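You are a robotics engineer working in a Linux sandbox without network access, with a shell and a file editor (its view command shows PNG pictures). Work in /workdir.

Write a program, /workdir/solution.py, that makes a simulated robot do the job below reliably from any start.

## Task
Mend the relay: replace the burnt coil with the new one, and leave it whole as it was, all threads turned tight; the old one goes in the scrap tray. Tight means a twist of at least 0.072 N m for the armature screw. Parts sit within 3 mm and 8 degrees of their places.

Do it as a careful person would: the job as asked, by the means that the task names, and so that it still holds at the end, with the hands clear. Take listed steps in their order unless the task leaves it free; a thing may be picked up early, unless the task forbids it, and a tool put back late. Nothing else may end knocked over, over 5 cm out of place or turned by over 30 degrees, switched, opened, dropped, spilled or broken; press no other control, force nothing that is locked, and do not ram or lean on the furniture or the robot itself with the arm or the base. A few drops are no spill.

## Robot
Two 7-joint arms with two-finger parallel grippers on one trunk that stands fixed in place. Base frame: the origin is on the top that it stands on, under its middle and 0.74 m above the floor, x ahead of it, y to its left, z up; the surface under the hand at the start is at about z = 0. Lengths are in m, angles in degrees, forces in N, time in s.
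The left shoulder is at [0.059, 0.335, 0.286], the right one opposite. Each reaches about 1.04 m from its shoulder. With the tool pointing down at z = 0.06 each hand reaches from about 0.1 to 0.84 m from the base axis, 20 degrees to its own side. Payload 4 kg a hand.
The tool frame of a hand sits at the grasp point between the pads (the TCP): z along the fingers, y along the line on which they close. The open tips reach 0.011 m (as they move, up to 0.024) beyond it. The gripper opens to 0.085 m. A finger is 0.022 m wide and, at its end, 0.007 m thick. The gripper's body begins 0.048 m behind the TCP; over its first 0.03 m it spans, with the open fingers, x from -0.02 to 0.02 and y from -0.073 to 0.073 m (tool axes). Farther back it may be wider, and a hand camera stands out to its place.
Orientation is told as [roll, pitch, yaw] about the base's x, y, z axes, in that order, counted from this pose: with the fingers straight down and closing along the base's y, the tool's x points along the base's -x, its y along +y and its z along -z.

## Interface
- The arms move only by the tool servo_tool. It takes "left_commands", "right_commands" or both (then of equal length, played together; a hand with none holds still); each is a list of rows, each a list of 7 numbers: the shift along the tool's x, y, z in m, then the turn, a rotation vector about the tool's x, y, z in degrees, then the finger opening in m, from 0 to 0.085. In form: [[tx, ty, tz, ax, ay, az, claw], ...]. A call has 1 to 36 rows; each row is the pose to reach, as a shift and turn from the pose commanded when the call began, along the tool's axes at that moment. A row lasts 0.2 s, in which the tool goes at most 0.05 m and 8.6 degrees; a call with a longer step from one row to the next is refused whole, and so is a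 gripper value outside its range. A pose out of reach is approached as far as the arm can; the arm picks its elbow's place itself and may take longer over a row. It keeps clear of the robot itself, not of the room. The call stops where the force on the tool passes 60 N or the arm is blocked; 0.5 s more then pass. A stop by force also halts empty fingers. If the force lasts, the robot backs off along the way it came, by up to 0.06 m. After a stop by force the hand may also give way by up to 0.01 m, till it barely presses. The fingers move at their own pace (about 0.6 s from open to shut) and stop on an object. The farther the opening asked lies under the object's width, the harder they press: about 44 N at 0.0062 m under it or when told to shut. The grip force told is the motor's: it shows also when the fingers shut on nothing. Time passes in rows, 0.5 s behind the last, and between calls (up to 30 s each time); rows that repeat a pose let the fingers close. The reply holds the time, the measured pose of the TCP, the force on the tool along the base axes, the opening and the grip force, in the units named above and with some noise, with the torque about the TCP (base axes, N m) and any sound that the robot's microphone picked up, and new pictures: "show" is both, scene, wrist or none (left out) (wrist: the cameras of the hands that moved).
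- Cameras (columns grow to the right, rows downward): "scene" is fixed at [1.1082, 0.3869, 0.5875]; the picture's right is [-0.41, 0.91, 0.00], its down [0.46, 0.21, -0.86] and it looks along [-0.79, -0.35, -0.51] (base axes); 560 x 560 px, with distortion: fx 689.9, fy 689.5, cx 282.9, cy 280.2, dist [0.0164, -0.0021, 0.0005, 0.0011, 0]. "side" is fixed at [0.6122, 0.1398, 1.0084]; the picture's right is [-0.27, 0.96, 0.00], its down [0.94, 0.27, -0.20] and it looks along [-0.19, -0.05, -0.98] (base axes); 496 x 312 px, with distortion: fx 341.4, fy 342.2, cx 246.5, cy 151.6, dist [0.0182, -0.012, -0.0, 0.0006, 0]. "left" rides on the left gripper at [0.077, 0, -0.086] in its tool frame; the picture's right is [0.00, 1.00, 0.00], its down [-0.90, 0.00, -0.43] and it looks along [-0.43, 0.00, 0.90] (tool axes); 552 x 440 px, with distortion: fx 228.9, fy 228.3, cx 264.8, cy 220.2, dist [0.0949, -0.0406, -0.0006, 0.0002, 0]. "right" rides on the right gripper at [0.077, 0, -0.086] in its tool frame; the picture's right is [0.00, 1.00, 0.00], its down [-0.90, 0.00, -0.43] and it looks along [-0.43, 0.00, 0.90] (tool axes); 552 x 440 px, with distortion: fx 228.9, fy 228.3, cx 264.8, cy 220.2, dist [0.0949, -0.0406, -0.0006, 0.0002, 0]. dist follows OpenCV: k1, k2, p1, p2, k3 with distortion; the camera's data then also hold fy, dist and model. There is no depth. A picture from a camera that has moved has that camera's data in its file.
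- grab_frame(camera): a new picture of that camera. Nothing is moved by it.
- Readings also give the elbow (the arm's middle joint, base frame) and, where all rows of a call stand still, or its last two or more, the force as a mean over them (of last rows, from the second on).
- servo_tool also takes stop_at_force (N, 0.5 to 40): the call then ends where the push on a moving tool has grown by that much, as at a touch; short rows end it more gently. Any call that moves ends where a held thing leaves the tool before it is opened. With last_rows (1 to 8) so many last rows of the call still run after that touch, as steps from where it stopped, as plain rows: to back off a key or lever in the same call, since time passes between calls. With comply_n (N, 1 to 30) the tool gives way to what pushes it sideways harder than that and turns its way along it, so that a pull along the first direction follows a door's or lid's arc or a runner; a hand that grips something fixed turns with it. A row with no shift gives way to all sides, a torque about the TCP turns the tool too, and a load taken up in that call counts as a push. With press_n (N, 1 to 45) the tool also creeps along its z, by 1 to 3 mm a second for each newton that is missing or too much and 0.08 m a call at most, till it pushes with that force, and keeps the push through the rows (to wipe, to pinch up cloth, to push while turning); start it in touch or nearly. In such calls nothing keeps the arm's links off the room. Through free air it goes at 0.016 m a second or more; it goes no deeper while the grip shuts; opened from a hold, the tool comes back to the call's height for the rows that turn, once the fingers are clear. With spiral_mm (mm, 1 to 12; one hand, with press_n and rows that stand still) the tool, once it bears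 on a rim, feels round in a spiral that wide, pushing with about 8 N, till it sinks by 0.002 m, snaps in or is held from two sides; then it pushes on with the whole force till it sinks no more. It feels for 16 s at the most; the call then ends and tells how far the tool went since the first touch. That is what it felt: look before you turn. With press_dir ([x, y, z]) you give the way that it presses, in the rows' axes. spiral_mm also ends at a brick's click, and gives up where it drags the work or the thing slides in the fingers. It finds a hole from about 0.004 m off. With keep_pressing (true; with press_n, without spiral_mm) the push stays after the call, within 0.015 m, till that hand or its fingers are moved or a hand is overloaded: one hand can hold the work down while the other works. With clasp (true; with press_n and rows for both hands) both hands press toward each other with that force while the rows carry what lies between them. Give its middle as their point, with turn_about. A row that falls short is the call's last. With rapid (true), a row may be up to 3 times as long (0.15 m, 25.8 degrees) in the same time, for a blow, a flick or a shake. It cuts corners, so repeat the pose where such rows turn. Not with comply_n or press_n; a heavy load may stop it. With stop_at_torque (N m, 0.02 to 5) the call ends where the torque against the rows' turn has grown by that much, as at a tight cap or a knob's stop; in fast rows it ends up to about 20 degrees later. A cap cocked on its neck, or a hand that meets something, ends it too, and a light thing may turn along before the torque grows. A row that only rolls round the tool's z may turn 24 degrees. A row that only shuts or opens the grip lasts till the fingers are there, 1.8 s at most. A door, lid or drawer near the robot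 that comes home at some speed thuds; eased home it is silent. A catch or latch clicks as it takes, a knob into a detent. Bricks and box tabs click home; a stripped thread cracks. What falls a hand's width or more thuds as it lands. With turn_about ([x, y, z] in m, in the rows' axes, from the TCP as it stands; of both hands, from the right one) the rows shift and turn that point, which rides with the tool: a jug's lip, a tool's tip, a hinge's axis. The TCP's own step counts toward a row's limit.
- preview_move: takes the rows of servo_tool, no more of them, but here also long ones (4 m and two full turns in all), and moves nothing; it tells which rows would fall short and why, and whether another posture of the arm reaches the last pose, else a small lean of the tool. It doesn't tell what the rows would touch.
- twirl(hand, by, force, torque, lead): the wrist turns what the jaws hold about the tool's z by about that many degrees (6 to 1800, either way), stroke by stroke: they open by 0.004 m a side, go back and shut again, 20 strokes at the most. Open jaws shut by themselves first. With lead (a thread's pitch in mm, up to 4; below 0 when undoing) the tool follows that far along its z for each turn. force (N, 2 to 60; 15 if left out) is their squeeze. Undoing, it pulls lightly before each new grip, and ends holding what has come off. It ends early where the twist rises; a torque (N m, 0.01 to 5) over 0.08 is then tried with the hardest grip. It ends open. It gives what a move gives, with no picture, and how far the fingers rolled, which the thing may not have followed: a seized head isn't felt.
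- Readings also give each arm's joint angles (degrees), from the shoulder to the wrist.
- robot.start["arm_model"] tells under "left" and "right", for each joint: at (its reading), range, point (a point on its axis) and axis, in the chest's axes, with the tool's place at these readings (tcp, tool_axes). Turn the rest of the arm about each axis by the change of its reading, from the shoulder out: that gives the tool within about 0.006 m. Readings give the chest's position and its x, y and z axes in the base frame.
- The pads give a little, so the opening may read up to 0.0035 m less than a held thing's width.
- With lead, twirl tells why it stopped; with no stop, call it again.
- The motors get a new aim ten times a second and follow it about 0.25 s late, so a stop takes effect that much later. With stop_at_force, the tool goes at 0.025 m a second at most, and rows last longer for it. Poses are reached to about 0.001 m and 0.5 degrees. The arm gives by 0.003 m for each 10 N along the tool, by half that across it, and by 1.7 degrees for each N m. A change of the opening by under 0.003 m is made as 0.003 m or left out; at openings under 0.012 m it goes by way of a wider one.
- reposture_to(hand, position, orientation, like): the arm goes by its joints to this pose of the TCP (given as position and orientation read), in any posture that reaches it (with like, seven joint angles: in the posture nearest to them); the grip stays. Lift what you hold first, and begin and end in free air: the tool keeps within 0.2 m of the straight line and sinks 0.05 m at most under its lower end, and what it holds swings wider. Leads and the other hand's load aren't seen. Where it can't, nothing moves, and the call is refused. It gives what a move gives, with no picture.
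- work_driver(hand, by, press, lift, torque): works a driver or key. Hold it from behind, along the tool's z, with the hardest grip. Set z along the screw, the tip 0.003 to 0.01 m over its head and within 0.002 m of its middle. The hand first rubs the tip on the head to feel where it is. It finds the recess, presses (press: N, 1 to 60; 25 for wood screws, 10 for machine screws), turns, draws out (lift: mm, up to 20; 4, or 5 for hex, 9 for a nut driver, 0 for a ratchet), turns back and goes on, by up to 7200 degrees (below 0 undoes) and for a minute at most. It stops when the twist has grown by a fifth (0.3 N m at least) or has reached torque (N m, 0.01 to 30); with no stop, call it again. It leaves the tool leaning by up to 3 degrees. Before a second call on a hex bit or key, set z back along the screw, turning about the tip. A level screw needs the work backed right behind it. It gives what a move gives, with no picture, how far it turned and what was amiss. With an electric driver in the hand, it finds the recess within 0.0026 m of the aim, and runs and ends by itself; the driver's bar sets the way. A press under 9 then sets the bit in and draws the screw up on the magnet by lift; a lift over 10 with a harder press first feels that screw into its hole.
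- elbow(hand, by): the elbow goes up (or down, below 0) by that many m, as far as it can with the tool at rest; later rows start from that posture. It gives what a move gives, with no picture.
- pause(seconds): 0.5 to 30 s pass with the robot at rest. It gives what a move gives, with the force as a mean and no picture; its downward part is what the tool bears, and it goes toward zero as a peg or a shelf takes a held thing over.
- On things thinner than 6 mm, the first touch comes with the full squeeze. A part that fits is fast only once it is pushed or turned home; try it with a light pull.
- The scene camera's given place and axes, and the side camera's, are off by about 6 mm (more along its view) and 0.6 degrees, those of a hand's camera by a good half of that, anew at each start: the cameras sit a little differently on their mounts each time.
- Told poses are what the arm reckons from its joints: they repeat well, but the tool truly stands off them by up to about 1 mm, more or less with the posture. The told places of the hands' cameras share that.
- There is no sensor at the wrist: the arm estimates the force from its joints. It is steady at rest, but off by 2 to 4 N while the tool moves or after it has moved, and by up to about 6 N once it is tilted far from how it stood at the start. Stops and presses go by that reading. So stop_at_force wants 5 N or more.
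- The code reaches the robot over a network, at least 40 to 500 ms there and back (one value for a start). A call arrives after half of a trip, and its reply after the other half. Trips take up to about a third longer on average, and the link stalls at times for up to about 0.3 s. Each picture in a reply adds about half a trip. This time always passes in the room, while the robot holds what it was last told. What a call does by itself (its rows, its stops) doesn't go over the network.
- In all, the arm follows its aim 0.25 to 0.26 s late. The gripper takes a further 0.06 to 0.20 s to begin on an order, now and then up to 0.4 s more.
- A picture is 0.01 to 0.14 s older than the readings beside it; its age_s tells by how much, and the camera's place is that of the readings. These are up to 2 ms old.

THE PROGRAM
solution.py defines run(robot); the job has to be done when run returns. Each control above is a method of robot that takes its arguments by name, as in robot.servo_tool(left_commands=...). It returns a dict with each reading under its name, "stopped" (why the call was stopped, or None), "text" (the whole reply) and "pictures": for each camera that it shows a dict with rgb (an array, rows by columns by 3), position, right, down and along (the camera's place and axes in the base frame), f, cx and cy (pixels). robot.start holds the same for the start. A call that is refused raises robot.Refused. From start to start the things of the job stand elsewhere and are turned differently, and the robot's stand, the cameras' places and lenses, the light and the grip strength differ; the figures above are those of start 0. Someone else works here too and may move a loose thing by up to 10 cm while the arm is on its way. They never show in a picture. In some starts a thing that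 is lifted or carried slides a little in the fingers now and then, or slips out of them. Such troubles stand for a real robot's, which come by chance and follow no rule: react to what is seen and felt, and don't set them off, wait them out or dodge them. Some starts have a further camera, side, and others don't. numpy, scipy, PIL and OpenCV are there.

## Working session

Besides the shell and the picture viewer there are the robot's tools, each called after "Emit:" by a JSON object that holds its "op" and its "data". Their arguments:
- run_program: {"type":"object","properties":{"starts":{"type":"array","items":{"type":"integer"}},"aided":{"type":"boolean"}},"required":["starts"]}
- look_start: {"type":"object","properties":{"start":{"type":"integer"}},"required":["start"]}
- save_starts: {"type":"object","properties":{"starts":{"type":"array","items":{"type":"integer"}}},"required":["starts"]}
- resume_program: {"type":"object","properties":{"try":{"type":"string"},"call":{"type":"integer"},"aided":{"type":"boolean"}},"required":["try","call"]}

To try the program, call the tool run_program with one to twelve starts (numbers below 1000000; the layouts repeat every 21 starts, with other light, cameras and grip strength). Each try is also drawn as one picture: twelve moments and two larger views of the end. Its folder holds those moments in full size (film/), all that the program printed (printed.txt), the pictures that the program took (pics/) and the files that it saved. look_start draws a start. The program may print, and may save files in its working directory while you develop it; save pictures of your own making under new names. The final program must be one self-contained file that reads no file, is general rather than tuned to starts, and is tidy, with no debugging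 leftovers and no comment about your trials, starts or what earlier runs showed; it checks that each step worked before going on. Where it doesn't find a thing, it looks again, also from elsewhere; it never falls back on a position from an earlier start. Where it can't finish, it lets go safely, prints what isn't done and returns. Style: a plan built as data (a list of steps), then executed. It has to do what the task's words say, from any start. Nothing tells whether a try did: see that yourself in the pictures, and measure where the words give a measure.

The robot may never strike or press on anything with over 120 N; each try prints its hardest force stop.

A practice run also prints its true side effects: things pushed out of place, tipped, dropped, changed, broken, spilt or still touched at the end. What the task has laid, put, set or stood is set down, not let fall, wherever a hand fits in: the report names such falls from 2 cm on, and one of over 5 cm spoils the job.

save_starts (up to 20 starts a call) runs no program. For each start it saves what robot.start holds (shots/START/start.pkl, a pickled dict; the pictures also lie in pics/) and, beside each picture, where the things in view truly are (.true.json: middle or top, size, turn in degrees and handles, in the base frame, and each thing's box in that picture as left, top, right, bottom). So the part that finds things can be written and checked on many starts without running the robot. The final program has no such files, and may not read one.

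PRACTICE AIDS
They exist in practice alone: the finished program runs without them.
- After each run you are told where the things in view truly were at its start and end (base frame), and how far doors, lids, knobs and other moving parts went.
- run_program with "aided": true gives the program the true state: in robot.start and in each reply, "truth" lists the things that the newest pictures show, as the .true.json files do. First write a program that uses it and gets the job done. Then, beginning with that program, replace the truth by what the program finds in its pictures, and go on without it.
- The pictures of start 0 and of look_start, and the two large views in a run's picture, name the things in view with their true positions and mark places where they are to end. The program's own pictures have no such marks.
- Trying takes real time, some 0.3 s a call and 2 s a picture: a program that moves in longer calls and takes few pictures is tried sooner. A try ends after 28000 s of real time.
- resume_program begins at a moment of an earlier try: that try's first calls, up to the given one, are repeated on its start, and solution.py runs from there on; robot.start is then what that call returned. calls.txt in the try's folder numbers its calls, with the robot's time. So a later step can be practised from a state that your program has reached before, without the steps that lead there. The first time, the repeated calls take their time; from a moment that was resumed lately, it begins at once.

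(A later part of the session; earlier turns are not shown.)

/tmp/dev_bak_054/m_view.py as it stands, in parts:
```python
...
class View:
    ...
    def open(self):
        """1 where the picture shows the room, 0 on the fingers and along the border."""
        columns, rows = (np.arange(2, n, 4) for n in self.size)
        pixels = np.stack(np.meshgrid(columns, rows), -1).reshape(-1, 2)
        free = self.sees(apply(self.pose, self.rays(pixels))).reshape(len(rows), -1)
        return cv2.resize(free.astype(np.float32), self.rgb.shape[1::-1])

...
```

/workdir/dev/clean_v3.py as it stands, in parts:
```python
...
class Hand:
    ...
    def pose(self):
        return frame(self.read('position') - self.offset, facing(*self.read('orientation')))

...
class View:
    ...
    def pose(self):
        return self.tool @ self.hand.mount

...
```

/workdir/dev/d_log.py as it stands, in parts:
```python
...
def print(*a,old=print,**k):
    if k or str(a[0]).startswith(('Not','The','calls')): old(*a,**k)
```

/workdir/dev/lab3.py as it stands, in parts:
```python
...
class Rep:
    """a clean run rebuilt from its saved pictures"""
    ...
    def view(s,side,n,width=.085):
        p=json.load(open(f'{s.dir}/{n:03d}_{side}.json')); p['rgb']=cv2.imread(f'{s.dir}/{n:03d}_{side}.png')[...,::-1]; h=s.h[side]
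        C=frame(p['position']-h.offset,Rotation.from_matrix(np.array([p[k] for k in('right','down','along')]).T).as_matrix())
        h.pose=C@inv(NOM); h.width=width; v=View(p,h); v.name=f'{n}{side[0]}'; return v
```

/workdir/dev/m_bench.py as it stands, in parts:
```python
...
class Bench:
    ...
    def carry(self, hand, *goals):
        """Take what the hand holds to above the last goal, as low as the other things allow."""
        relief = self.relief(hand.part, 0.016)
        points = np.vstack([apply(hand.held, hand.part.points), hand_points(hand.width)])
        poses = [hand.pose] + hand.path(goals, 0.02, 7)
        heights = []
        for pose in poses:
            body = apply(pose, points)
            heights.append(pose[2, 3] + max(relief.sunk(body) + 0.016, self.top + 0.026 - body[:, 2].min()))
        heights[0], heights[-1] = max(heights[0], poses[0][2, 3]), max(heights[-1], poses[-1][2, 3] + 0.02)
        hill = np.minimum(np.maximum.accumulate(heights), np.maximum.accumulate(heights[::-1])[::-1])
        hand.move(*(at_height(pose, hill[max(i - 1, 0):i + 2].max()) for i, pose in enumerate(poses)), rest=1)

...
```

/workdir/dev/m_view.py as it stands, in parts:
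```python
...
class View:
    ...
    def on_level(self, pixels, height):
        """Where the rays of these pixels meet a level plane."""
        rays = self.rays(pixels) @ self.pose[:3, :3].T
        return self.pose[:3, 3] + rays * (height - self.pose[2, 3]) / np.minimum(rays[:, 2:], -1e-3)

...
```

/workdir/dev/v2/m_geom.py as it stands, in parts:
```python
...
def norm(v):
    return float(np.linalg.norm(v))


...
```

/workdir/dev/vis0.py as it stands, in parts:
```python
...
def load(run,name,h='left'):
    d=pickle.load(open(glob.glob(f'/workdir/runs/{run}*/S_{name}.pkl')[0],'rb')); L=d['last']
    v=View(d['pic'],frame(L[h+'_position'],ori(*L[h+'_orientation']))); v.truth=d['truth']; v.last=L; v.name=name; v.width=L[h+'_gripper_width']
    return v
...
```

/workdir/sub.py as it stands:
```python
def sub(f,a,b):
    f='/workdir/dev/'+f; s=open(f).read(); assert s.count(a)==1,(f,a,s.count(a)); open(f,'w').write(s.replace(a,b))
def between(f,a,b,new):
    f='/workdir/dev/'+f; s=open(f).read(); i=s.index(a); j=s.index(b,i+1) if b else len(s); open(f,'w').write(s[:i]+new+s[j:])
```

View /tmp/m159.png

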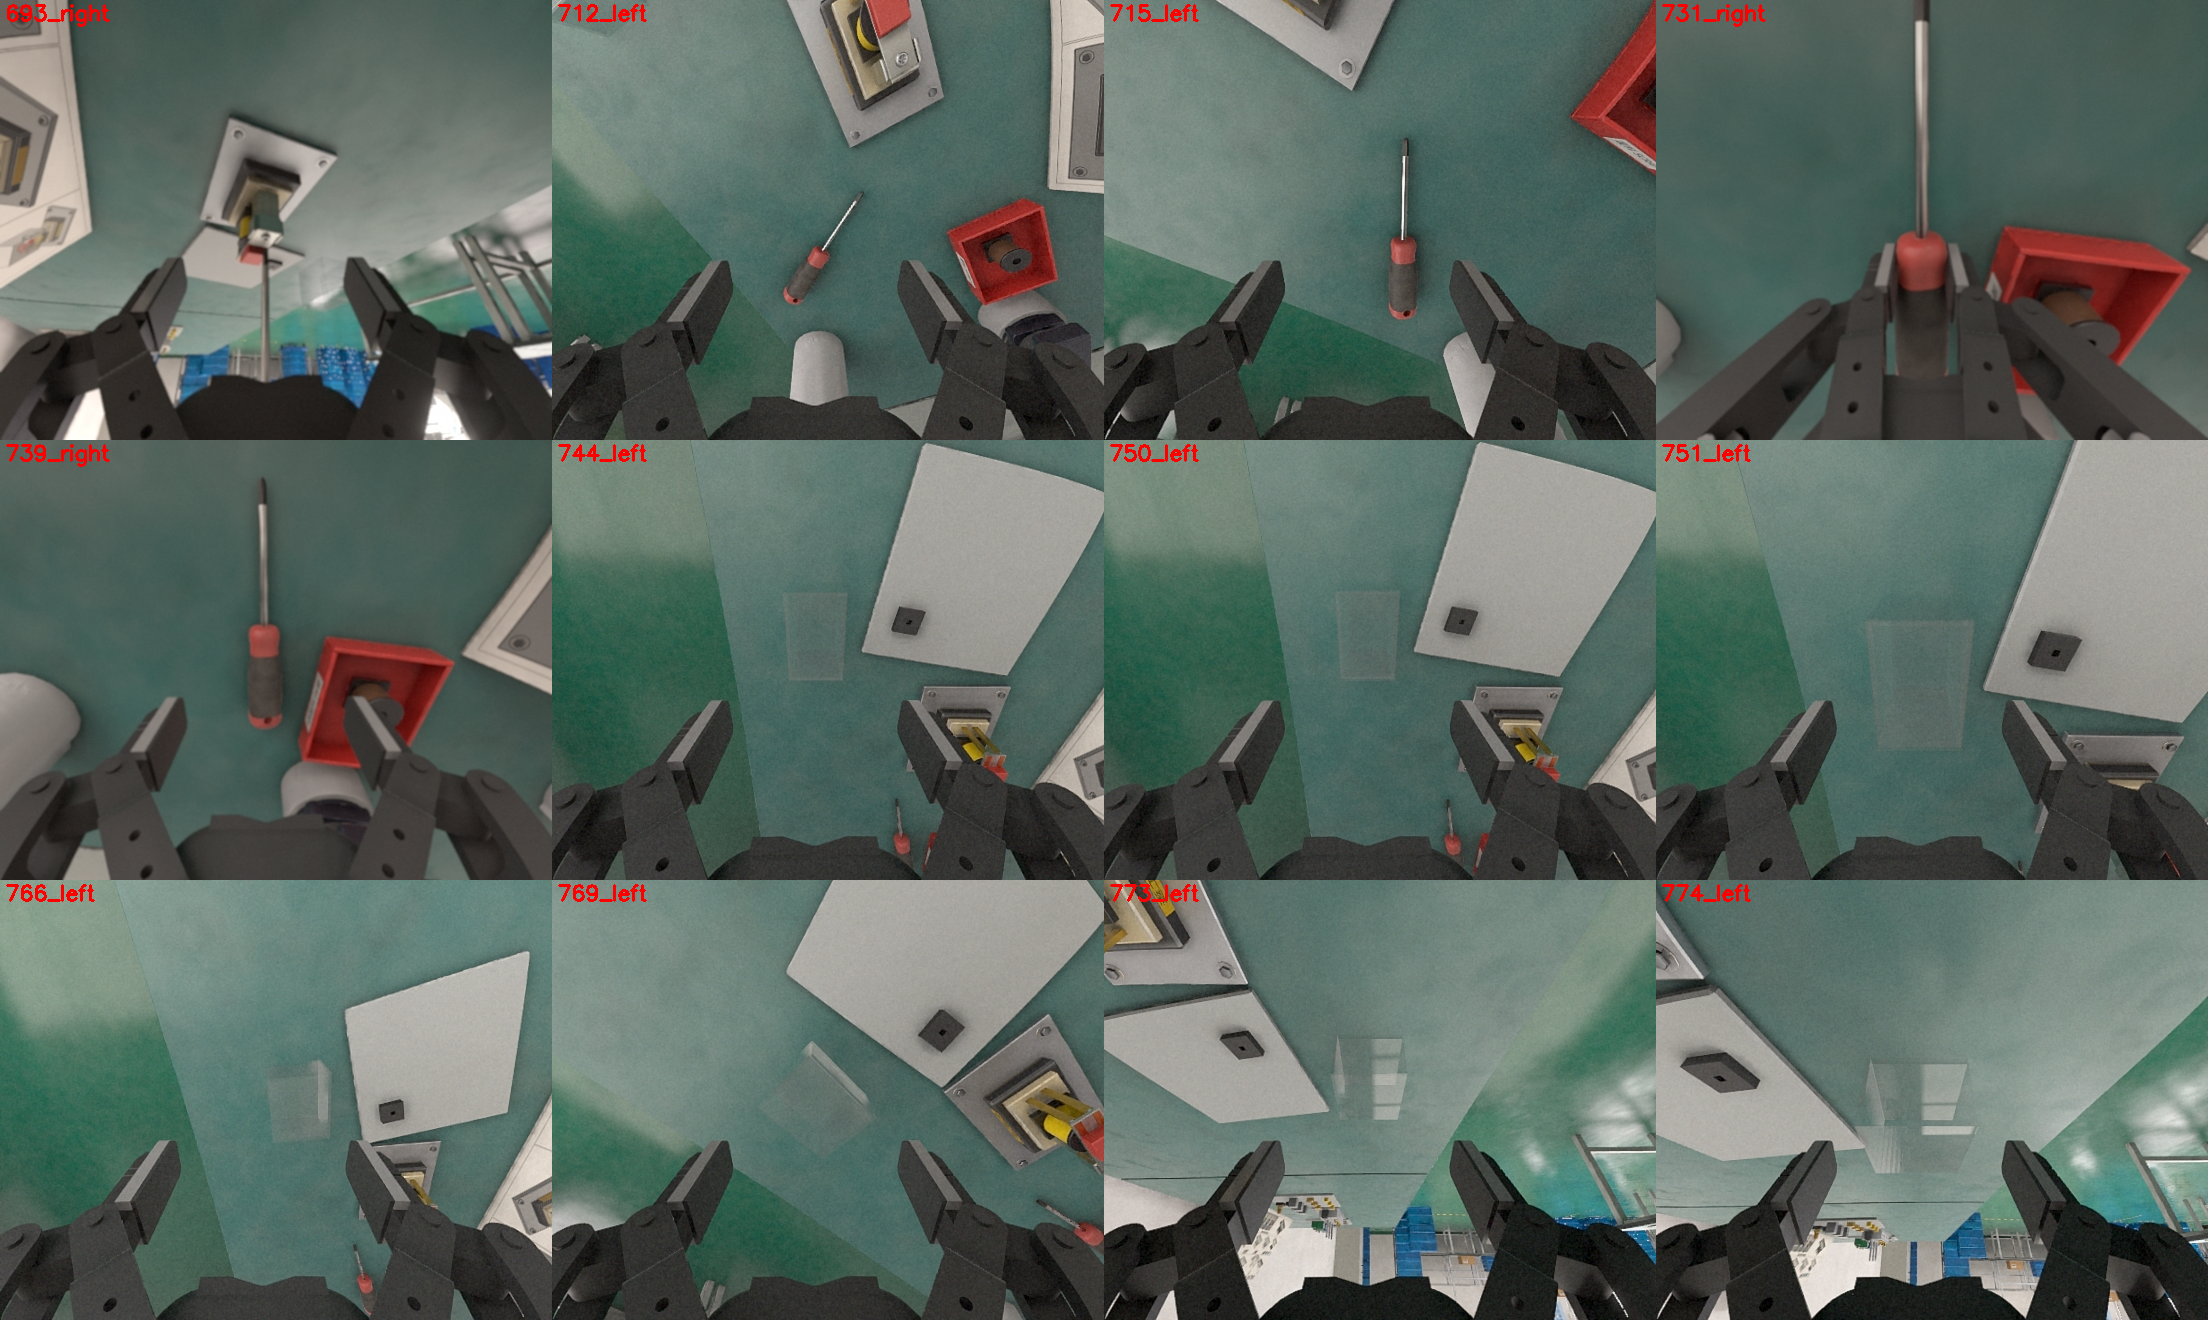

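```bash
cd /workdir && cat > /tmp/b159.py <<'E'
from lab3 import *
r=Rep('083/157'); r.dir='/workdir/runs/086_start159/pics'; r.h['left'].mount=NOM.copy()
# three corners: near-left, near-right, far-left
for n,px in((744,[(310,212),(455,235),(374,4)]),(766,[(362,262),(507,232),(346,130)])):
    a,b,c=r.view('left',n).on_level(px,.006); m=(b+c)/2; print(n,'middle',m[:2]*1e3,'size',norm(b-a)*1e3,norm(c-a)*1e3,'yaw',math.degrees(math.atan2(*(c-a)[1::-1])))
E
./py /tmp/b159.py; awk '$2>1615 && $2<1700' runs/086_start159/calls.txt | tr '\n' ';'
```

```text
744 middle [662.65 101.47] size 189.98437445994733 200.23140424567558 yaw -10.798465327768868
766 middle [651.58  48.97] size 192.35680945375404 195.78195340936858 yaw 8.875696519309203
701 1616.8 s servo_tool;702 1622.0 s servo_tool;703 1623.7 s servo_tool;704 1629.7 s servo_tool;705 1632.8 s servo_tool;706 1635.0 s servo_tool;707 1636.9 s reposture_to;708 1637.9 s servo_tool;709 1652.1 s reposture_to;710 1652.9 s servo_tool;711 1653.9 s servo_tool;712 1655.2 s servo_tool;713 1660.8 s reposture_to;714 1661.7 s servo_tool;715 1662.7 s servo_tool;716 1667.8 s servo_tool;717 1669.2 s servo_tool;718 1672.4 s servo_tool;719 1673.6 s servo_tool;720 1674.8 s servo_tool;721 1676.0 s servo_tool;722 1677.7 s servo_tool;723 1679.5 s servo_tool;724 1687.4 s servo_tool;725 1688.8 s servo_tool;726 1690.0 s servo_tool;727 1691.2 s servo_tool;728 1692.4 s servo_tool;729 1696.7 s servo_tool;730 1697.9 s servo_tool;731 1699.3 s servo_tool;
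```

```bash
cd /workdir && sed -n '680,709p' runs/086_start159/calls.txt | awk '{printf "%s %s %.1f %s\n",$1,$2,$2-p,$4; p=$2}'; cat > /tmp/b159b.py <<'E'
import cv2,numpy as np,json,glob
d='/workdir/runs/086_start159'; c=json.load(open(d+'/pics/000_scene.json')); R=np.array([c[k] for k in('right','down','along')]).T; P=np.array(c['position'])
K=np.array([[c['f'],0,c['cx']],[0,c['fy'],c['cy']],[0,0,1]])
for f in sorted(glob.glob(d+'/film/*.png'))[::1]:
    im=cv2.imread(f).astype(float); b,g,r=cv2.split(cv2.GaussianBlur(im,None,.7)); m=((r>g-8)&(r>85)).astype(np.uint8); m=cv2.morphologyEx(m,cv2.MORPH_OPEN,np.ones((3,3)))
    n,lab=cv2.connectedComponents(m); k=lab[int(im.shape[0]*.70),int(im.shape[1]*.34)]
    if not k: continue
    ct=max(cv2.findContours((lab==k).astype(np.uint8),0,1)[0],key=len).astype(float)
    q=cv2.undistortPoints(ct,K,np.array(c['dist']))[:,0]; ray=np.c_[q,np.ones(len(q))]@R.T; W=P+ray*(.004-P[2])/ray[:,2:]
    print(f[-14:],im.shape,np.round(np.hstack(cv2.minAreaRect(np.float32(W[:,:2]*1e3))),1))
E
python /tmp/b159b.py
```

```text
680 1576.7 1576.7 servo_tool
681 1578.1 1.4 servo_tool
682 1579.5 1.4 servo_tool
683 1581.0 1.5 servo_tool
684 1583.7 2.7 reposture_to
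685 1586.0 2.3 reposture_to
686 1588.0 2.0 reposture_to
687 1589.0 1.0 servo_tool
688 1590.5 1.5 reposture_to
689 1591.5 1.0 servo_tool
690 1592.9 1.4 servo_tool
691 1597.3 4.4 servo_tool
692 1598.3 1.0 servo_tool
693 1599.9 1.6 servo_tool
694 1604.9 5.0 servo_tool
695 1606.3 1.4 servo_tool
696 1609.5 3.2 servo_tool
697 1610.7 1.2 servo_tool
698 1611.9 1.2 servo_tool
699 1613.1 1.2 servo_tool
700 1615.0 1.9 servo_tool
701 1616.8 1.8 servo_tool
702 1622.0 5.2 servo_tool
703 1623.7 1.7 servo_tool
704 1629.7 6.0 servo_tool
705 1632.8 3.1 servo_tool
706 1635.0 2.2 servo_tool
707 1636.9 1.9 reposture_to
708 1637.9 1.0 servo_tool
709 1652.1 14.2 reposture_to
m/10_1725s.png (400, 640, 3) [318.1 -45.9 227.3 169.9  10.2]
m/11_2079s.png (400, 640, 3) [317.8 -46.4 227.4 168.4  10.5]
```

```bash
cd /workdir && cat > solution.py <<'E'
def run(robot):
    s = robot.start
    print(s['stopped'], [s['left_' + k] for k in ('position', 'orientation', 'gripper_width', 'wrist_force')])
    for camera in ('scene', 'left'):
        t = robot.grab_frame(camera=camera)['truth']
        for x in t['things'] if isinstance(t, dict) else t:
            if x['name'] in ('relay cover', 'kitting board'):
                print(camera, x)
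E
```

```text
(no output)
```

Emit:
{"op": "resume_program", "data": {"try": "086_start159", "call": 703, "aided": true}}

```text
start 159: the program ran to its end; ended at 1624 s after 2 calls; force stops 0; side effects: relay cover is still touched; picture: runs/087_start159/film.png
truly, at the start (base frame, m): coil middle [0.753, 0.167, 0.029], turned 152.0 degrees; relay armature middle [0.452, 0.07, 0.084], turned -180.0 degrees; armature screw middle [0.425, 0.07, 0.077], turned -180.0 degrees; relay cover middle [0.45, 0.07, 0.06], turned -180.0 degrees; burnt coil middle [0.456, 0.07, 0.053], turned -180.0 degrees; scrap tray top [0.135, 0.002, 0.004], turned -175.0 degrees; leaflet middle [0.402, -0.194, 0.133], turned 173.0 degrees; scrap tray middle [0.135, 0.002, 0.015], turned -175.0 degrees; cross screwdriver middle [0.201, 0.111, 0.015], turned 11.0 degrees; kitting board middle [0.661, 0.101, 0.008], turned 170.0 degrees
truly, at the end (base frame, m): coil middle [0.456, 0.07, 0.053], turned -180.0 degrees; relay armature middle [0.452, 0.07, 0.084], turned 180.0 degrees; armature screw middle [0.425, 0.07, 0.077], turned -27.0 degrees; relay cover middle [0.471, 0.098, 0.122], turned 176.0 degrees; burnt coil middle [0.15, 0.0, 0.025], turned -177.0 degrees; scrap tray top [0.135, -0.002, 0.004], turned -177.0 degrees; kitting board middle [0.65, 0.047, 0.008], turned -170.0 degrees; leaflet middle [0.402, -0.194, 0.133], turned 173.0 degrees; cross screwdriver middle [0.201, 0.11, 0.015], turned 10.0 degrees; scrap tray middle [0.135, -0.002, 0.015], turned -177.0 degrees
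stopped in row 3 (left hand): the arm was blocked; the commanded pose is now the measured one [[0.4598, 0.0878, 0.1647], [-3.7, 1.5, 179.0], 0.0576, [2.1, -0.3, -0.7]]
scene {'name': 'relay cover', 'centre': [0.471, 0.098, 0.122], 'size': [0.087, 0.055, 0.072], 'yaw': 176.0, 'tilt': 24, 'foot_top_z': [0.071, 0.173]}
scene {'name': 'kitting board', 'centre': [0.65, 0.047, 0.008], 'size': [0.2, 0.19, 0.016], 'yaw': -170.0, 'tilt': 0, 'foot_top_z': [0.0, 0.016]}
left {'name': 'relay cover', 'centre': [0.471, 0.098, 0.122], 'size': [0.087, 0.055, 0.072], 'yaw': 176.0, 'tilt': 24, 'foot_top_z': [0.071, 0.173]}
left {'name': 'kitting board', 'centre': [0.65, 0.047, 0.008], 'size': [0.2, 0.19, 0.016], 'yaw': -170.0, 'tilt': 0, 'foot_top_z': [0.0, 0.016]}
```

```bash
cd /workdir && cp dev/clean_v3.py solution.py; d=$(ls -d runs/*_start159 | tail -1); ls $d $d/pics; python - <<E
import cv2,glob,numpy as np
ims=[cv2.imread(f) for f in sorted(glob.glob('$d/pics/*.png'))[-2:]]
cv2.imwrite('/tmp/r159.png',np.hstack([(255*(cv2.resize(i,(int(i.shape[1]*900/i.shape[0]),900),interpolation=2)/255.)**.75).astype('uint8') for i in ims]))
E
```

```text
runs/087_start159:
calls.txt
film
film.png
pics
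printed.txt
solution.py

runs/087_start159/pics:
762_scene.json
762_scene.png
763_left.json
763_left.png
```

View /tmp/r159.png

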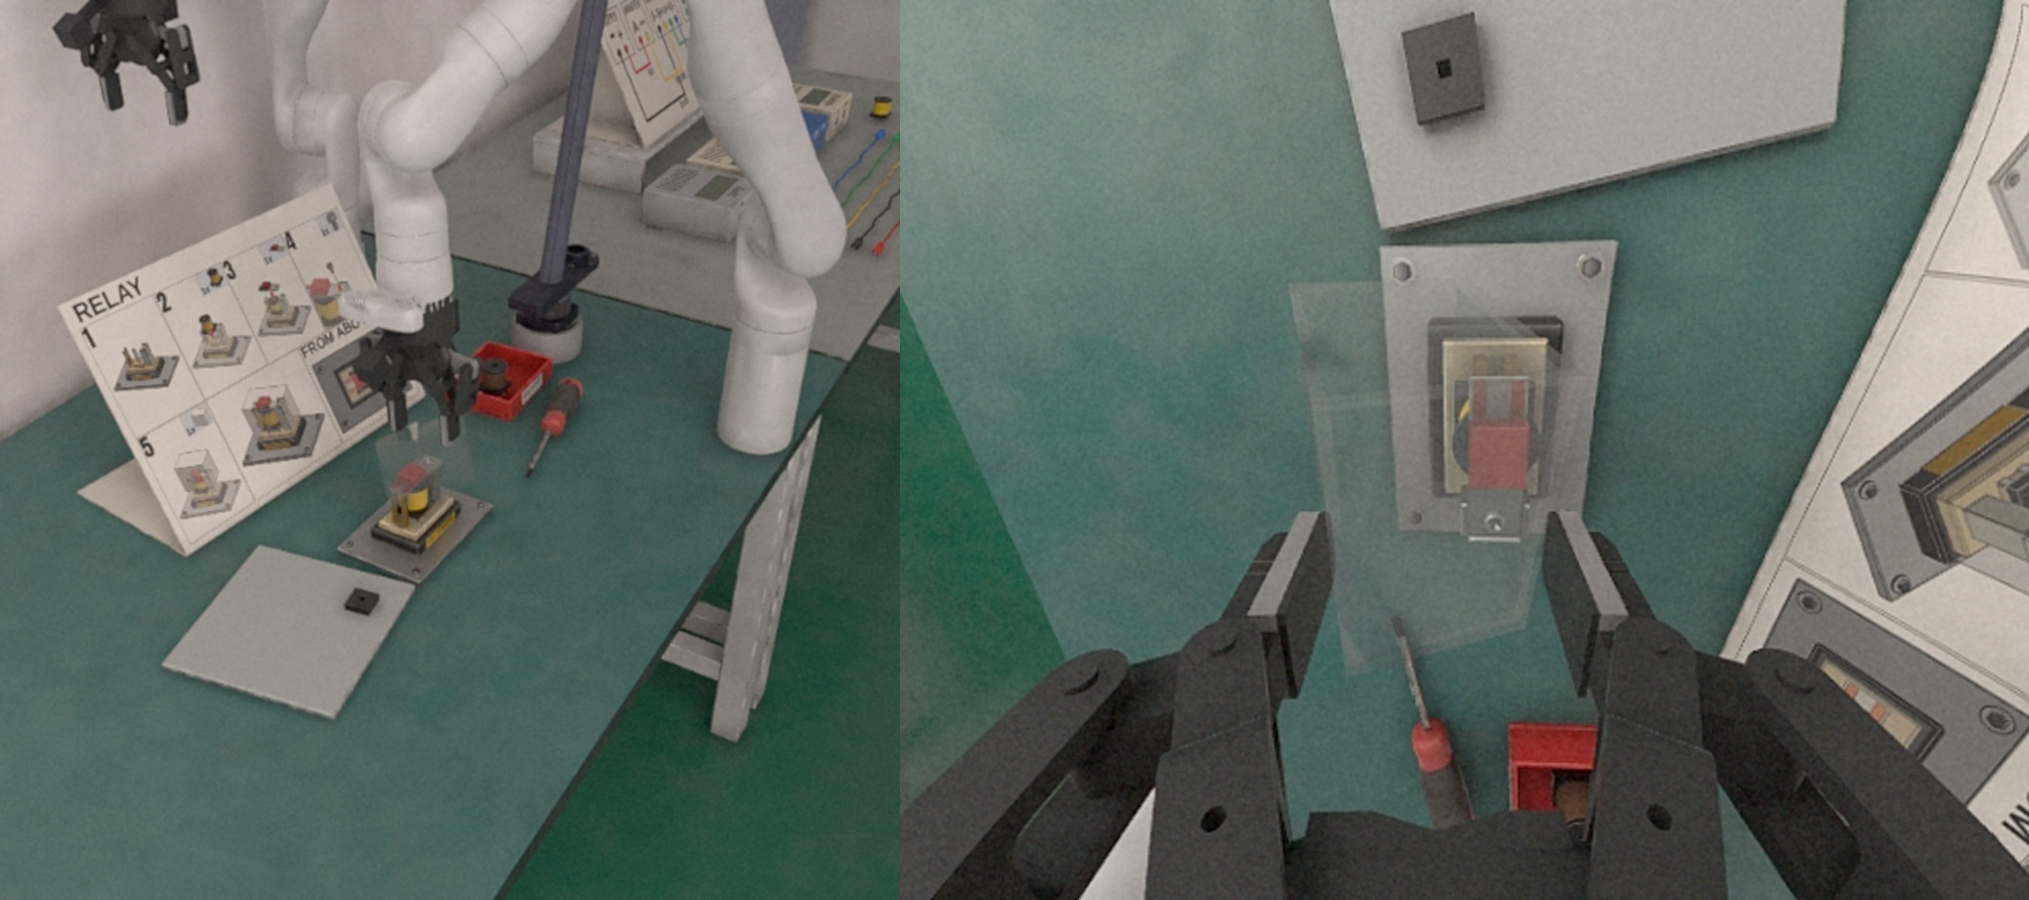

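```bash
cd /workdir && cat > /tmp/e4.py <<'E'
from sub import *
sub('m_bench.py','''        """Take what the hand holds to above the last goal, as low as the other things allow."""
        relief = self.relief(hand.part, 0.016)
''','''        """Take what the hand holds to above the last goal, as low as the other things allow.

        The cover goes higher, since it can slide far down between the fingers without being seen or felt.
        """
        relief, slack = self.relief(hand.part, 0.016), 0.017 * (hand.part is self.cover)
''')
sub('m_bench.py','''heights.append(pose[2, 3] + max(relief''','''heights.append(pose[2, 3] + slack + max(relief''')
E
./py /tmp/e4.py && ./mk && cp solution.py dev/clean_v4.py && diff dev/clean_v3.py solution.py
```

```text
2312 solution.py
smoke ok
long lines []
used once ['run']
1554,1555c1554,1558
<         """Take what the hand holds to above the last goal, as low as the other things allow."""
<         relief = self.relief(hand.part, 0.016)
---
>         """Take what the hand holds to above the last goal, as low as the other things allow.
> 
>         The cover goes higher, since it can slide far down between the fingers without being seen or felt.
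>         """
>         relief, slack = self.relief(hand.part, 0.016), 0.017 * (hand.part is self.cover)
1561c1564
<             heights.append(pose[2, 3] + max(relief.sunk(body) + 0.016, self.top + 0.026 - body[:, 2].min()))
---
>             heights.append(pose[2, 3] + slack + max(relief.sunk(body) + 0.016, self.top + 0.026 - body[:, 2].min()))
```

Emit:
{"op": "run_program", "data": {"starts": [170,171,172,173,174,175,176,177,178,179,180,181]}}

```text
start 170: the program ran to its end; ended at 1436 s after 577 calls; force stops 0; side effects: none; picture: runs/088_start170/film.png
truly, at the start (base frame, m): coil middle [0.681, 0.166, 0.021], turned 48.0 degrees; relay armature middle [0.502, 0.07, 0.084], turned -180.0 degrees; armature screw middle [0.475, 0.07, 0.077], turned -180.0 degrees; relay cover middle [0.5, 0.07, 0.06], turned -180.0 degrees; burnt coil middle [0.506, 0.07, 0.053], turned -180.0 degrees; scrap tray top [0.242, -0.063, 0.004], turned -178.0 degrees; leaflet middle [0.59, -0.188, 0.133], turned -177.0 degrees; scrap tray middle [0.242, -0.063, 0.015], turned -178.0 degrees; cross screwdriver middle [0.23, 0.053, 0.015], turned -6.0 degrees
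truly, at the end (base frame, m): coil middle [0.506, 0.07, 0.053], turned 0.0 degrees; relay armature middle [0.502, 0.07, 0.084], turned -180.0 degrees; armature screw middle [0.475, 0.07, 0.077], turned 31.0 degrees; relay cover middle [0.5, 0.07, 0.06], turned -180.0 degrees; burnt coil middle [0.256, -0.062, 0.025], turned -178.0 degrees; scrap tray top [0.242, -0.063, 0.004], turned -178.0 degrees; leaflet middle [0.59, -0.188, 0.133], turned -177.0 degrees
The relay is mended.

start 171: the program ran to its end; ended at 1902 s after 853 calls; force stops 0; side effects: none; picture: runs/088_start171/film.png
truly, at the start (base frame, m): coil middle [0.825, 0.22, 0.029], turned -122.0 degrees; relay armature middle [0.552, 0.07, 0.084], turned 180.0 degrees; armature screw middle [0.525, 0.07, 0.077], turned 180.0 degrees; relay cover middle [0.55, 0.07, 0.06], turned 180.0 degrees; burnt coil middle [0.556, 0.07, 0.053], turned 180.0 degrees; scrap tray top [0.28, -0.044, 0.004], turned 174.0 degrees; leaflet middle [0.654, -0.182, 0.133], turned -161.0 degrees; scrap tray middle [0.28, -0.044, 0.015], turned 174.0 degrees; cross screwdriver middle [0.243, 0.083, 0.015], turned -11.0 degrees
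truly, at the end (base frame, m): coil middle [0.556, 0.069, 0.053], turned 179.0 degrees; relay armature middle [0.552, 0.069, 0.084], turned 179.0 degrees; armature screw middle [0.525, 0.07, 0.077], turned 117.0 degrees; relay cover middle [0.55, 0.07, 0.06], turned -180.0 degrees; burnt coil middle [0.293, -0.045, 0.025], turned 174.0 degrees; scrap tray top [0.28, -0.044, 0.004], turned 174.0 degrees; leaflet middle [0.654, -0.182, 0.133], turned -161.0 degrees
take the armature off: the screw still holds the armature
The relay is mended.

start 172: the program ran to its end; ended at 1503 s after 629 calls; force stops 0; side effects: none; picture: runs/088_start172/film.png
truly, at the start (base frame, m): coil middle [0.864, 0.262, 0.024], turned 140.0 degrees; relay armature middle [0.552, 0.12, 0.084], turned -180.0 degrees; armature screw middle [0.525, 0.12, 0.077], turned -180.0 degrees; relay cover middle [0.55, 0.12, 0.06], turned -180.0 degrees; burnt coil middle [0.556, 0.12, 0.053], turned -180.0 degrees; scrap tray top [0.31, -0.008, 0.004], turned -167.0 degrees; leaflet middle [0.669, -0.081, 0.133], turned 176.0 degrees; scrap tray middle [0.31, -0.008, 0.015], turned -167.0 degrees; cross screwdriver middle [0.331, 0.174, 0.015], turned -36.0 degrees
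truly, at the end (base frame, m): coil middle [0.556, 0.12, 0.053], turned -179.0 degrees; relay armature middle [0.552, 0.12, 0.084], turned -180.0 degrees; armature screw middle [0.525, 0.12, 0.077], turned -65.0 degrees; relay cover middle [0.55, 0.12, 0.06], turned -180.0 degrees; burnt coil middle [0.324, -0.004, 0.025], turned -167.0 degrees; scrap tray top [0.31, -0.008, 0.004], turned -167.0 degrees; cross screwdriver middle [0.331, 0.173, 0.015], turned -37.0 degrees
stand the new coil ready: the new coil has been moved
The relay is mended.

start 173: the program ran to its end; ended at 2171 s after 1036 calls; force stops 0; side effects: none; picture: runs/088_start173/film.png
truly, at the start (base frame, m): coil middle [0.692, 0.152, 0.029], turned 61.0 degrees; relay armature middle [0.502, 0.12, 0.084], turned 180.0 degrees; armature screw middle [0.475, 0.12, 0.077], turned 180.0 degrees; relay cover middle [0.5, 0.12, 0.06], turned 180.0 degrees; burnt coil middle [0.506, 0.12, 0.053], turned 180.0 degrees; scrap tray top [0.229, -0.014, 0.004], turned -163.0 degrees; scrap tray middle [0.229, -0.014, 0.015], turned -163.0 degrees; leaflet middle [0.63, -0.154, 0.133], turned 163.0 degrees; kitting board middle [0.721, 0.184, 0.008], turned 178.0 degrees; cross screwdriver middle [0.187, 0.122, 0.015], turned -6.0 degrees
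truly, at the end (base frame, m): coil middle [0.507, 0.12, 0.053], turned 0.0 degrees; relay armature middle [0.5, 0.12, 0.087], turned 180.0 degrees; armature screw middle [0.471, 0.115, 0.084], turned -34.0 degrees; relay cover middle [0.6, 0.34, 0.036], turned -180.0 degrees; burnt coil middle [0.243, -0.009, 0.025], turned -163.0 degrees; scrap tray top [0.229, -0.014, 0.004], turned -163.0 degrees; cross screwdriver middle [0.186, 0.122, 0.015], turned -6.0 degrees; leaflet middle [0.63, -0.154, 0.133], turned 163.0 degrees; scrap tray middle [0.229, -0.014, 0.015], turned -163.0 degrees
put the armature on: the armature does not sit in its place
put the armature on: the armature does not sit in its place
put the armature on: the armature does not sit in its place
put the armature on: the armature does not sit in its place
put the armature on: the armature does not sit in its place
put the armature on: the armature does not sit in its place
put the armature on: the armature does not sit in its place
put the armature on: the armature does not sit in its place
put the armature on: the armature does not sit in its place
put the armature on: the armature does not sit in its place
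put the armature on: the screw is nowhere to be seen
Not done: put the armature on; tighten the armature screw; put the screwdriver back again; snap the cover on; take the hands clear

start 174: the program ran to its end; ended at 1344 s after 583 calls; force stops 0; side effects: none; picture: runs/088_start174/film.png
truly, at the start (base frame, m): coil middle [0.691, 0.05, 0.021], turned -112.0 degrees; relay armature middle [0.552, 0.07, 0.084], turned 180.0 degrees; armature screw middle [0.525, 0.07, 0.077], turned 180.0 degrees; relay cover middle [0.55, 0.07, 0.06], turned 180.0 degrees; burnt coil middle [0.556, 0.07, 0.053], turned 180.0 degrees; scrap tray top [0.232, 0.01, 0.004], turned -170.0 degrees; leaflet middle [0.436, -0.235, 0.133], turned -168.0 degrees; cross screwdriver middle [0.314, 0.207, 0.015], turned 15.0 degrees; scrap tray middle [0.232, 0.01, 0.015], turned -170.0 degrees
truly, at the end (base frame, m): coil middle [0.556, 0.069, 0.053], turned 180.0 degrees; relay armature middle [0.552, 0.07, 0.084], turned 180.0 degrees; armature screw middle [0.525, 0.07, 0.077], turned -61.0 degrees; relay cover middle [0.55, 0.07, 0.06], turned 180.0 degrees; burnt coil middle [0.247, 0.012, 0.025], turned -170.0 degrees; scrap tray top [0.232, 0.01, 0.004], turned -170.0 degrees; leaflet middle [0.436, -0.235, 0.133], turned -168.0 degrees; cross screwdriver middle [0.314, 0.207, 0.015], turned 15.0 degrees
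The relay is mended.

start 175: the program ran to its end; ended at 1598 s after 678 calls; force stops 0; side effects: none; picture: runs/088_start175/film.png
truly, at the start (base frame, m): coil middle [0.843, 0.182, 0.021], turned -175.0 degrees; relay armature middle [0.502, 0.07, 0.084], turned 180.0 degrees; armature screw middle [0.475, 0.07, 0.077], turned 180.0 degrees; relay cover middle [0.5, 0.07, 0.06], turned 180.0 degrees; burnt coil middle [0.506, 0.07, 0.053], turned 180.0 degrees; scrap tray top [0.329, -0.003, 0.004], turned 169.0 degrees; leaflet middle [0.46, -0.241, 0.133], turned -166.0 degrees; cross screwdriver middle [0.228, 0.203, 0.015], turned -25.0 degrees; scrap tray middle [0.329, -0.003, 0.015], turned 169.0 degrees
truly, at the end (base frame, m): coil middle [0.506, 0.07, 0.053], turned 180.0 degrees; relay armature middle [0.502, 0.07, 0.084], turned -180.0 degrees; armature screw middle [0.475, 0.07, 0.077], turned -28.0 degrees; relay cover middle [0.5, 0.07, 0.06], turned 180.0 degrees; burnt coil middle [0.344, -0.006, 0.025], turned 169.0 degrees; scrap tray top [0.329, -0.003, 0.004], turned 169.0 degrees; leaflet middle [0.46, -0.241, 0.133], turned -166.0 degrees; cross screwdriver middle [0.226, 0.204, 0.015], turned -25.0 degrees
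The relay is mended.

start 176: the program ran to its end; ended at 1579 s after 685 calls; force stops 0; side effects: none; picture: runs/088_start176/film.png
truly, at the start (base frame, m): coil middle [0.764, 0.205, 0.024], turned 30.0 degrees; relay armature middle [0.502, 0.07, 0.084], turned -180.0 degrees; armature screw middle [0.475, 0.07, 0.077], turned -180.0 degrees; relay cover middle [0.5, 0.07, 0.06], turned -180.0 degrees; burnt coil middle [0.506, 0.07, 0.053], turned -180.0 degrees; scrap tray top [0.238, -0.034, 0.004], turned 150.0 degrees; cross screwdriver middle [0.309, 0.224, 0.015], turned -34.0 degrees; leaflet middle [0.572, -0.239, 0.133], turned -166.0 degrees; scrap tray middle [0.238, -0.034, 0.015], turned 150.0 degrees
truly, at the end (base frame, m): coil middle [0.506, 0.07, 0.053], turned 1.0 degrees; relay armature middle [0.502, 0.07, 0.084], turned -180.0 degrees; armature screw middle [0.475, 0.07, 0.077], turned 63.0 degrees; relay cover middle [0.5, 0.07, 0.06], turned -179.0 degrees; burnt coil middle [0.25, -0.042, 0.025], turned 152.0 degrees; scrap tray top [0.238, -0.034, 0.004], turned 150.0 degrees; leaflet middle [0.572, -0.239, 0.133], turned -166.0 degrees; cross screwdriver middle [0.308, 0.225, 0.015], turned -35.0 degrees
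undo the armature screw: the driver slipped from the right hand
The relay is mended.

start 177: the program ran to its end; ended at 1667 s after 658 calls; force stops 0; side effects: none; picture: runs/088_start177/film.png
truly, at the start (base frame, m): coil middle [0.79, 0.258, 0.021], turned -97.0 degrees; relay armature middle [0.402, 0.07, 0.084], turned -180.0 degrees; armature screw middle [0.375, 0.07, 0.077], turned -180.0 degrees; relay cover middle [0.4, 0.07, 0.06], turned -180.0 degrees; burnt coil middle [0.406, 0.07, 0.053], turned -180.0 degrees; scrap tray top [0.14, 0.002, 0.004], turned 166.0 degrees; leaflet middle [0.406, -0.237, 0.133], turned -165.0 degrees; kitting board middle [0.68, 0.03, 0.008], turned -180.0 degrees; cross screwdriver middle [0.167, 0.129, 0.015], turned -12.0 degrees
truly, at the end (base frame, m): coil middle [0.406, 0.07, 0.053], turned 180.0 degrees; relay armature middle [0.402, 0.07, 0.083], turned -180.0 degrees; armature screw middle [0.375, 0.07, 0.077], turned -71.0 degrees; relay cover middle [0.4, 0.07, 0.06], turned 180.0 degrees; burnt coil middle [0.154, -0.002, 0.025], turned 166.0 degrees; scrap tray top [0.14, 0.002, 0.004], turned 166.0 degrees; leaflet middle [0.406, -0.237, 0.133], turned -165.0 degrees
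tighten the armature screw: the driver slipped from the right hand
The relay is mended.

start 178: the program ran to its end; ended at 2250 s after 1083 calls; force stops 0; side effects: none; picture: runs/088_start178/film.png
truly, at the start (base frame, m): coil middle [0.647, -0.001, 0.029], turned -1.0 degrees; relay armature middle [0.502, 0.07, 0.084], turned -180.0 degrees; armature screw middle [0.475, 0.07, 0.077], turned -180.0 degrees; relay cover middle [0.5, 0.07, 0.06], turned -180.0 degrees; burnt coil middle [0.506, 0.07, 0.053], turned -180.0 degrees; scrap tray top [0.195, -0.072, 0.004], turned 177.0 degrees; cross screwdriver middle [0.286, 0.162, 0.015], turned 32.0 degrees; leaflet middle [0.495, -0.228, 0.133], turned 177.0 degrees; scrap tray middle [0.195, -0.072, 0.015], turned 177.0 degrees
truly, at the end (base frame, m): coil middle [0.506, 0.07, 0.053], turned 0.0 degrees; relay armature middle [0.503, 0.069, 0.084], turned 178.0 degrees; armature screw middle [0.475, 0.07, 0.078], turned -114.0 degrees; relay cover middle [0.5, 0.07, 0.06], turned 179.0 degrees; burnt coil middle [0.21, -0.073, 0.025], turned 177.0 degrees; scrap tray top [0.195, -0.072, 0.004], turned 177.0 degrees; leaflet middle [0.495, -0.228, 0.133], turned 177.0 degrees; cross screwdriver middle [0.285, 0.161, 0.015], turned 32.0 degrees
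put the armature on: the armature does not lie on its posts with the screw standing in its hole
put the armature on: the armature does not lie on its posts with the screw standing in its hole
put the armature on: the armature does not lie on its posts with the screw standing in its hole
put the armature on: the armature does not lie on its posts with the screw standing in its hole
put the armature on: the armature does not lie on its posts with the screw standing in its hole
put the armature on: the armature does not lie on its posts with the screw standing in its hole
put the armature on: the armature does not lie on its posts with the screw standing in its hole
put the armature on: the armature does not lie on its posts with the screw standing in its hole
put the armature on: the armature does not lie on its posts with the screw standing in its hole
snap the cover on: the cover has been moved
The relay is mended.

start 179: the program ran to its end; ended at 1512 s after 644 calls; force stops 0; side effects: none; picture: runs/088_start179/film.png
truly, at the start (base frame, m): coil middle [0.875, 0.126, 0.029], turned -85.0 degrees; relay armature middle [0.552, 0.12, 0.084], turned 180.0 degrees; armature screw middle [0.525, 0.12, 0.077], turned 180.0 degrees; relay cover middle [0.55, 0.12, 0.06], turned 180.0 degrees; burnt coil middle [0.556, 0.12, 0.053], turned 180.0 degrees; scrap tray top [0.369, 0.051, 0.004], turned 170.0 degrees; leaflet middle [0.475, -0.143, 0.133], turned -178.0 degrees; scrap tray middle [0.369, 0.051, 0.015], turned 170.0 degrees; cross screwdriver middle [0.217, 0.202, 0.015], turned -14.0 degrees
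truly, at the end (base frame, m): coil middle [0.557, 0.12, 0.053], turned 180.0 degrees; relay armature middle [0.552, 0.12, 0.084], turned 180.0 degrees; armature screw middle [0.525, 0.12, 0.077], turned 103.0 degrees; relay cover middle [0.55, 0.12, 0.06], turned -180.0 degrees; burnt coil middle [0.384, 0.049, 0.025], turned 169.0 degrees; scrap tray top [0.369, 0.051, 0.004], turned 170.0 degrees; leaflet middle [0.475, -0.143, 0.133], turned -178.0 degrees
fit the new coil: the new coil does not go into its socket
The relay is mended.

start 180: the program ran to its end; ended at 1577 s after 593 calls; force stops 0; side effects: none; picture: runs/088_start180/film.png
truly, at the start (base frame, m): coil middle [0.753, 0.167, 0.029], turned 152.0 degrees; relay armature middle [0.452, 0.07, 0.084], turned 180.0 degrees; armature screw middle [0.425, 0.07, 0.077], turned 180.0 degrees; relay cover middle [0.45, 0.07, 0.06], turned 180.0 degrees; burnt coil middle [0.456, 0.07, 0.053], turned 180.0 degrees; scrap tray top [0.135, 0.002, 0.004], turned -175.0 degrees; leaflet middle [0.402, -0.194, 0.133], turned 173.0 degrees; kitting board middle [0.661, 0.1, 0.008], turned 170.0 degrees; scrap tray middle [0.135, 0.002, 0.015], turned -175.0 degrees
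truly, at the end (base frame, m): coil middle [0.456, 0.07, 0.053], turned 179.0 degrees; relay armature middle [0.452, 0.07, 0.083], turned -180.0 degrees; armature screw middle [0.425, 0.07, 0.077], turned 109.0 degrees; relay cover middle [0.45, 0.07, 0.06], turned -180.0 degrees; burnt coil middle [0.149, -0.002, 0.025], turned -178.0 degrees; scrap tray top [0.135, -0.003, 0.004], turned -177.0 degrees; leaflet middle [0.402, -0.194, 0.133], turned 173.0 degrees
The relay is mended.

start 181: the program ran to its end; ended at 4391 s after 1951 calls; force stops 0; side effects: none; picture: runs/088_start181/film.png
truly, at the start (base frame, m): coil middle [0.593, 0.078, 0.024], turned -111.0 degrees; relay armature middle [0.502, 0.07, 0.084], turned -180.0 degrees; armature screw middle [0.475, 0.07, 0.077], turned -180.0 degrees; relay cover middle [0.5, 0.07, 0.06], turned -180.0 degrees; burnt coil middle [0.506, 0.07, 0.053], turned -180.0 degrees; scrap tray top [0.187, -0.031, 0.004], turned -167.0 degrees; leaflet middle [0.481, -0.242, 0.133], turned 170.0 degrees; cross screwdriver middle [0.314, 0.136, 0.015], turned 29.0 degrees; scrap tray middle [0.187, -0.031, 0.015], turned -167.0 degrees
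truly, at the end (base frame, m): coil middle [0.506, 0.07, 0.053], turned -179.0 degrees; relay armature middle [0.499, 0.21, 0.007], turned 180.0 degrees; armature screw middle [0.394, 0.138, 0.004], turned 101.0 degrees; relay cover middle [0.621, 0.27, 0.036], turned -180.0 degrees; burnt coil middle [0.201, -0.027, 0.025], turned -167.0 degrees; scrap tray top [0.187, -0.031, 0.004], turned -167.0 degrees; cross screwdriver middle [0.313, 0.135, 0.015], turned 29.0 degrees; leaflet middle [0.481, -0.242, 0.133], turned 170.0 degrees; kitting board middle [0.78, 0.03, 0.008], turned -180.0 degrees; scrap tray middle [0.187, -0.031, 0.015], turned -167.0 degrees
 not lie on its posts with the screw standing in its hole
put the armature on: the armature does not lie on its posts with the screw standing in its hole
put the armature on: the armature does not lie on its posts with the screw standing in its hole
put the armature on: the armature does not lie on its posts with the screw standing in its hole
put the armature on: the armature does not lie on its posts with the screw standing in its hole
put the armature on: the armature does not lie on its posts with the screw standing in its hole
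tighten the armature screw: the screw does not stand in its hole
tighten the armature screw: the armature does not lie on its posts with the screw standing in its hole
tighten the armature screw: the armature does not lie on its posts with the screw standing in its hole
tighten the armature screw: the armature does not lie on its posts with the screw standing in its hole
tighten the armature screw: the armature does not lie on its posts with the screw standing in its hole
tighten the armature screw: the armature does not lie on its posts with the screw standing in its hole
tighten the armature screw: the armature does not lie on its posts with the screw standing in its hole
tighten the armature screw: the armature slipped from the left hand
tighten the armature screw: the armature has been moved
tighten the armature screw: the armature does not lie on its posts with the screw standing in its hole
tighten the armature screw: the armature does not lie on its posts with the screw standing in its hole
tighten the armature screw: the screw does not stand in its hole
tighten the armature screw: the armature does not lie on its posts with the screw standing in its hole
tighten the armature screw: the armature does not lie on its posts with the screw standing in its hole
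tighten the armature screw: the armature does not lie on its posts with the screw standing in its hole
tighten the armature screw: the armature slipped from the left hand
tighten the armature screw: the fingers met something on their way to the armature
tighten the armature screw: the armature had to be pushed clear
tighten the armature screw: the fingers met something on their way to the armature
tighten the armature screw: the armature had to be pushed clear
tighten the armature screw: the armature does not lie on its posts with the screw standing in its hole
Not done: tighten the armature screw; put the screwdriver back again; snap the cover on; take the hands clear
```

```bash
cd /workdir && cmp solution.py dev/clean_v4.py && for s in 173 178 181; do echo "== $s"; ls runs/088_start$s/pics/*.png | sed 's/.*\///;s/.png//;s/_left/L/;s/_right/R/' | sort -n | awk '$1+0>290 && $1+0<520' | tr '\n' ' '; echo; done; uniq -c runs/088_start181/printed.txt | head -8
```

```text
== 173
292L 293L 297L 301L 302L 304L 309L 321L 323L 330L 334L 335L 341L 346L 356L 360L 361L 368L 374L 375L 377L 379L 381L 383L 385L 388L 390L 392L 394L 396L 398L 400L 402L 404L 406L 409L 412L 413L 420L 425L 427L 435L 446L 450L 451L 457L 462L 463L 465L 467L 469L 472L 474L 476L 478L 480L 483L 486L 487L 493L 498L 501L 506L 510L 511L 517L 
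== 178
292L 295L 297L 306L 310L 314L 318L 319L 326L 330L 331L 333L 338L 350L 352L 360L 365L 366L 372L 376L 385L 390L 391L 395L 400L 401L 403L 406L 408L 410L 412L 414L 416L 418L 424L 426L 428L 437L 441L 442L 447L 453L 454L 456L 458L 460L 462L 465L 467L 469L 471L 473L 475L 477L 479L 485L 487L 489L 494L 499L 500L 506L 513L 514L 516L 518L 
== 181
294L 296L 304L 308L 313L 317L 318L 324L 328L 329L 335L 338L 343L 344L 350L 354L 367L 371L 375L 376L 382L 388L 395L 398L 402L 403L 410L 414L 416L 424L 435L 437L 445L 449L 450L 456L 461L 470L 474L 475L 481L 492L 495L 499L 500L 506L 509L 
      1 take the cover off: the cover slipped from the left hand
      1 take the armature off: the armature slipped from the left hand
      1 take the armature off: the fingers met something on their way to the armature
      1 take the armature off: the armature had to be pushed clear
      1 take the armature off: the armature slipped from the left hand
      1 put the armature on: the armature slipped from the left hand
      1 put the armature on: the fingers met something on their way to the armature
      1 put the armature on: the armature had to be pushed clear
```

```bash
cd /workdir && cat > /tmp/m173.py <<'E'
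import cv2,json,glob,numpy as np
def crop(s,n,P,r=45):
    f=f'/workdir/runs/088_start{s}/pics/{n}_left'; c=json.load(open(f+'.json')); im=cv2.imread(f+'.png')
    q=np.array([c[k] for k in('right','down','along')])@(np.array(P)-c['position']); u,v=q[:2]/q[2]*c['f']+(c['cx'],c['cy'])
    if abs(u-265)>40: u,v,r=265,320,80
    im=cv2.resize(cv2.getRectSubPix(im,(2*r,2*r),(float(u),float(v)-10)),(270,270),interpolation=2); im=(255*(im/255.)**.8).astype('uint8'); cv2.putText(im,f'{s}/{n}',(3,16),0,.55,(0,255,255),2); return im
def ns(s): return sorted(int(f.split('/')[-1].split('_')[0]) for f in glob.glob(f'/workdir/runs/088_start{s}/pics/*_left.png'))
def over(s,P):
    return [n for n in ns(s)[30:] if np.linalg.norm(np.array(json.load(open(f'/workdir/runs/088_start{s}/pics/{n}_left.json'))['position'])-P-(.11,0,.115))<.02]
A=(.475,.12,.083); B=(.475,.07,.083)
ims=[crop(173,n,A) for n in(361,374,406,409,412,413,420,425)]+[crop(173,n,A) for n in(427,451,462,487,493,498,501,511)]
o=over(173,A); ims+=[crop(173,n,A) for n in o[-8:]]
ims+=[crop(178,n,B) for n in(391,400,401,418,424,426,442,487)]
o=over(181,B); o=[n for n in o if n>500]; print(o)
ims+=[crop(181,n,B) for n in [475,500]+o[:6]]+[crop(181,n,B) for n in o[8::max(len(o)//9,1)][:8]]
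while len(ims)%8: ims.append(ims[0]*0)
cv2.imwrite('/tmp/m.png',np.vstack([np.hstack(ims[i:i+8]) for i in range(0,len(ims),8)]))
E
python /tmp/m173.py; uniq -c runs/088_start181/printed.txt | sed -n 9,14p; sed -n '370,400p' runs/088_start178/calls.txt | awk '{printf "%s %.1f; ",$1,$2-p; p=$2}'
```

```text
[]
      1 put the armature on: the fingers met something on their way to the armature
      1 put the armature on: the armature had to be pushed clear
      1 put the armature on: the fingers met something on their way to the armature
      1 put the armature on: the armature had to be pushed clear
      1 put the armature on: the fingers met something on their way to the armature
      1 put the armature on: the armature had to be pushed clear
370 875.5; 371 0.9; 372 1.2; 373 0.9; 374 2.0; 375 1.2; 376 1.1; 377 1.2; 378 1.5; 379 1.0; 380 3.0; 381 0.9; 382 4.2; 383 0.9; 384 1.7; 385 1.1; 386 1.2; 387 1.1; 388 3.6; 389 1.2; 390 1.3; 391 1.4; 392 1.1; 393 1.0; 394 0.8; 395 0.9; 396 4.8; 397 1.1; 398 3.2; 399 1.1; 400 1.2; 
```

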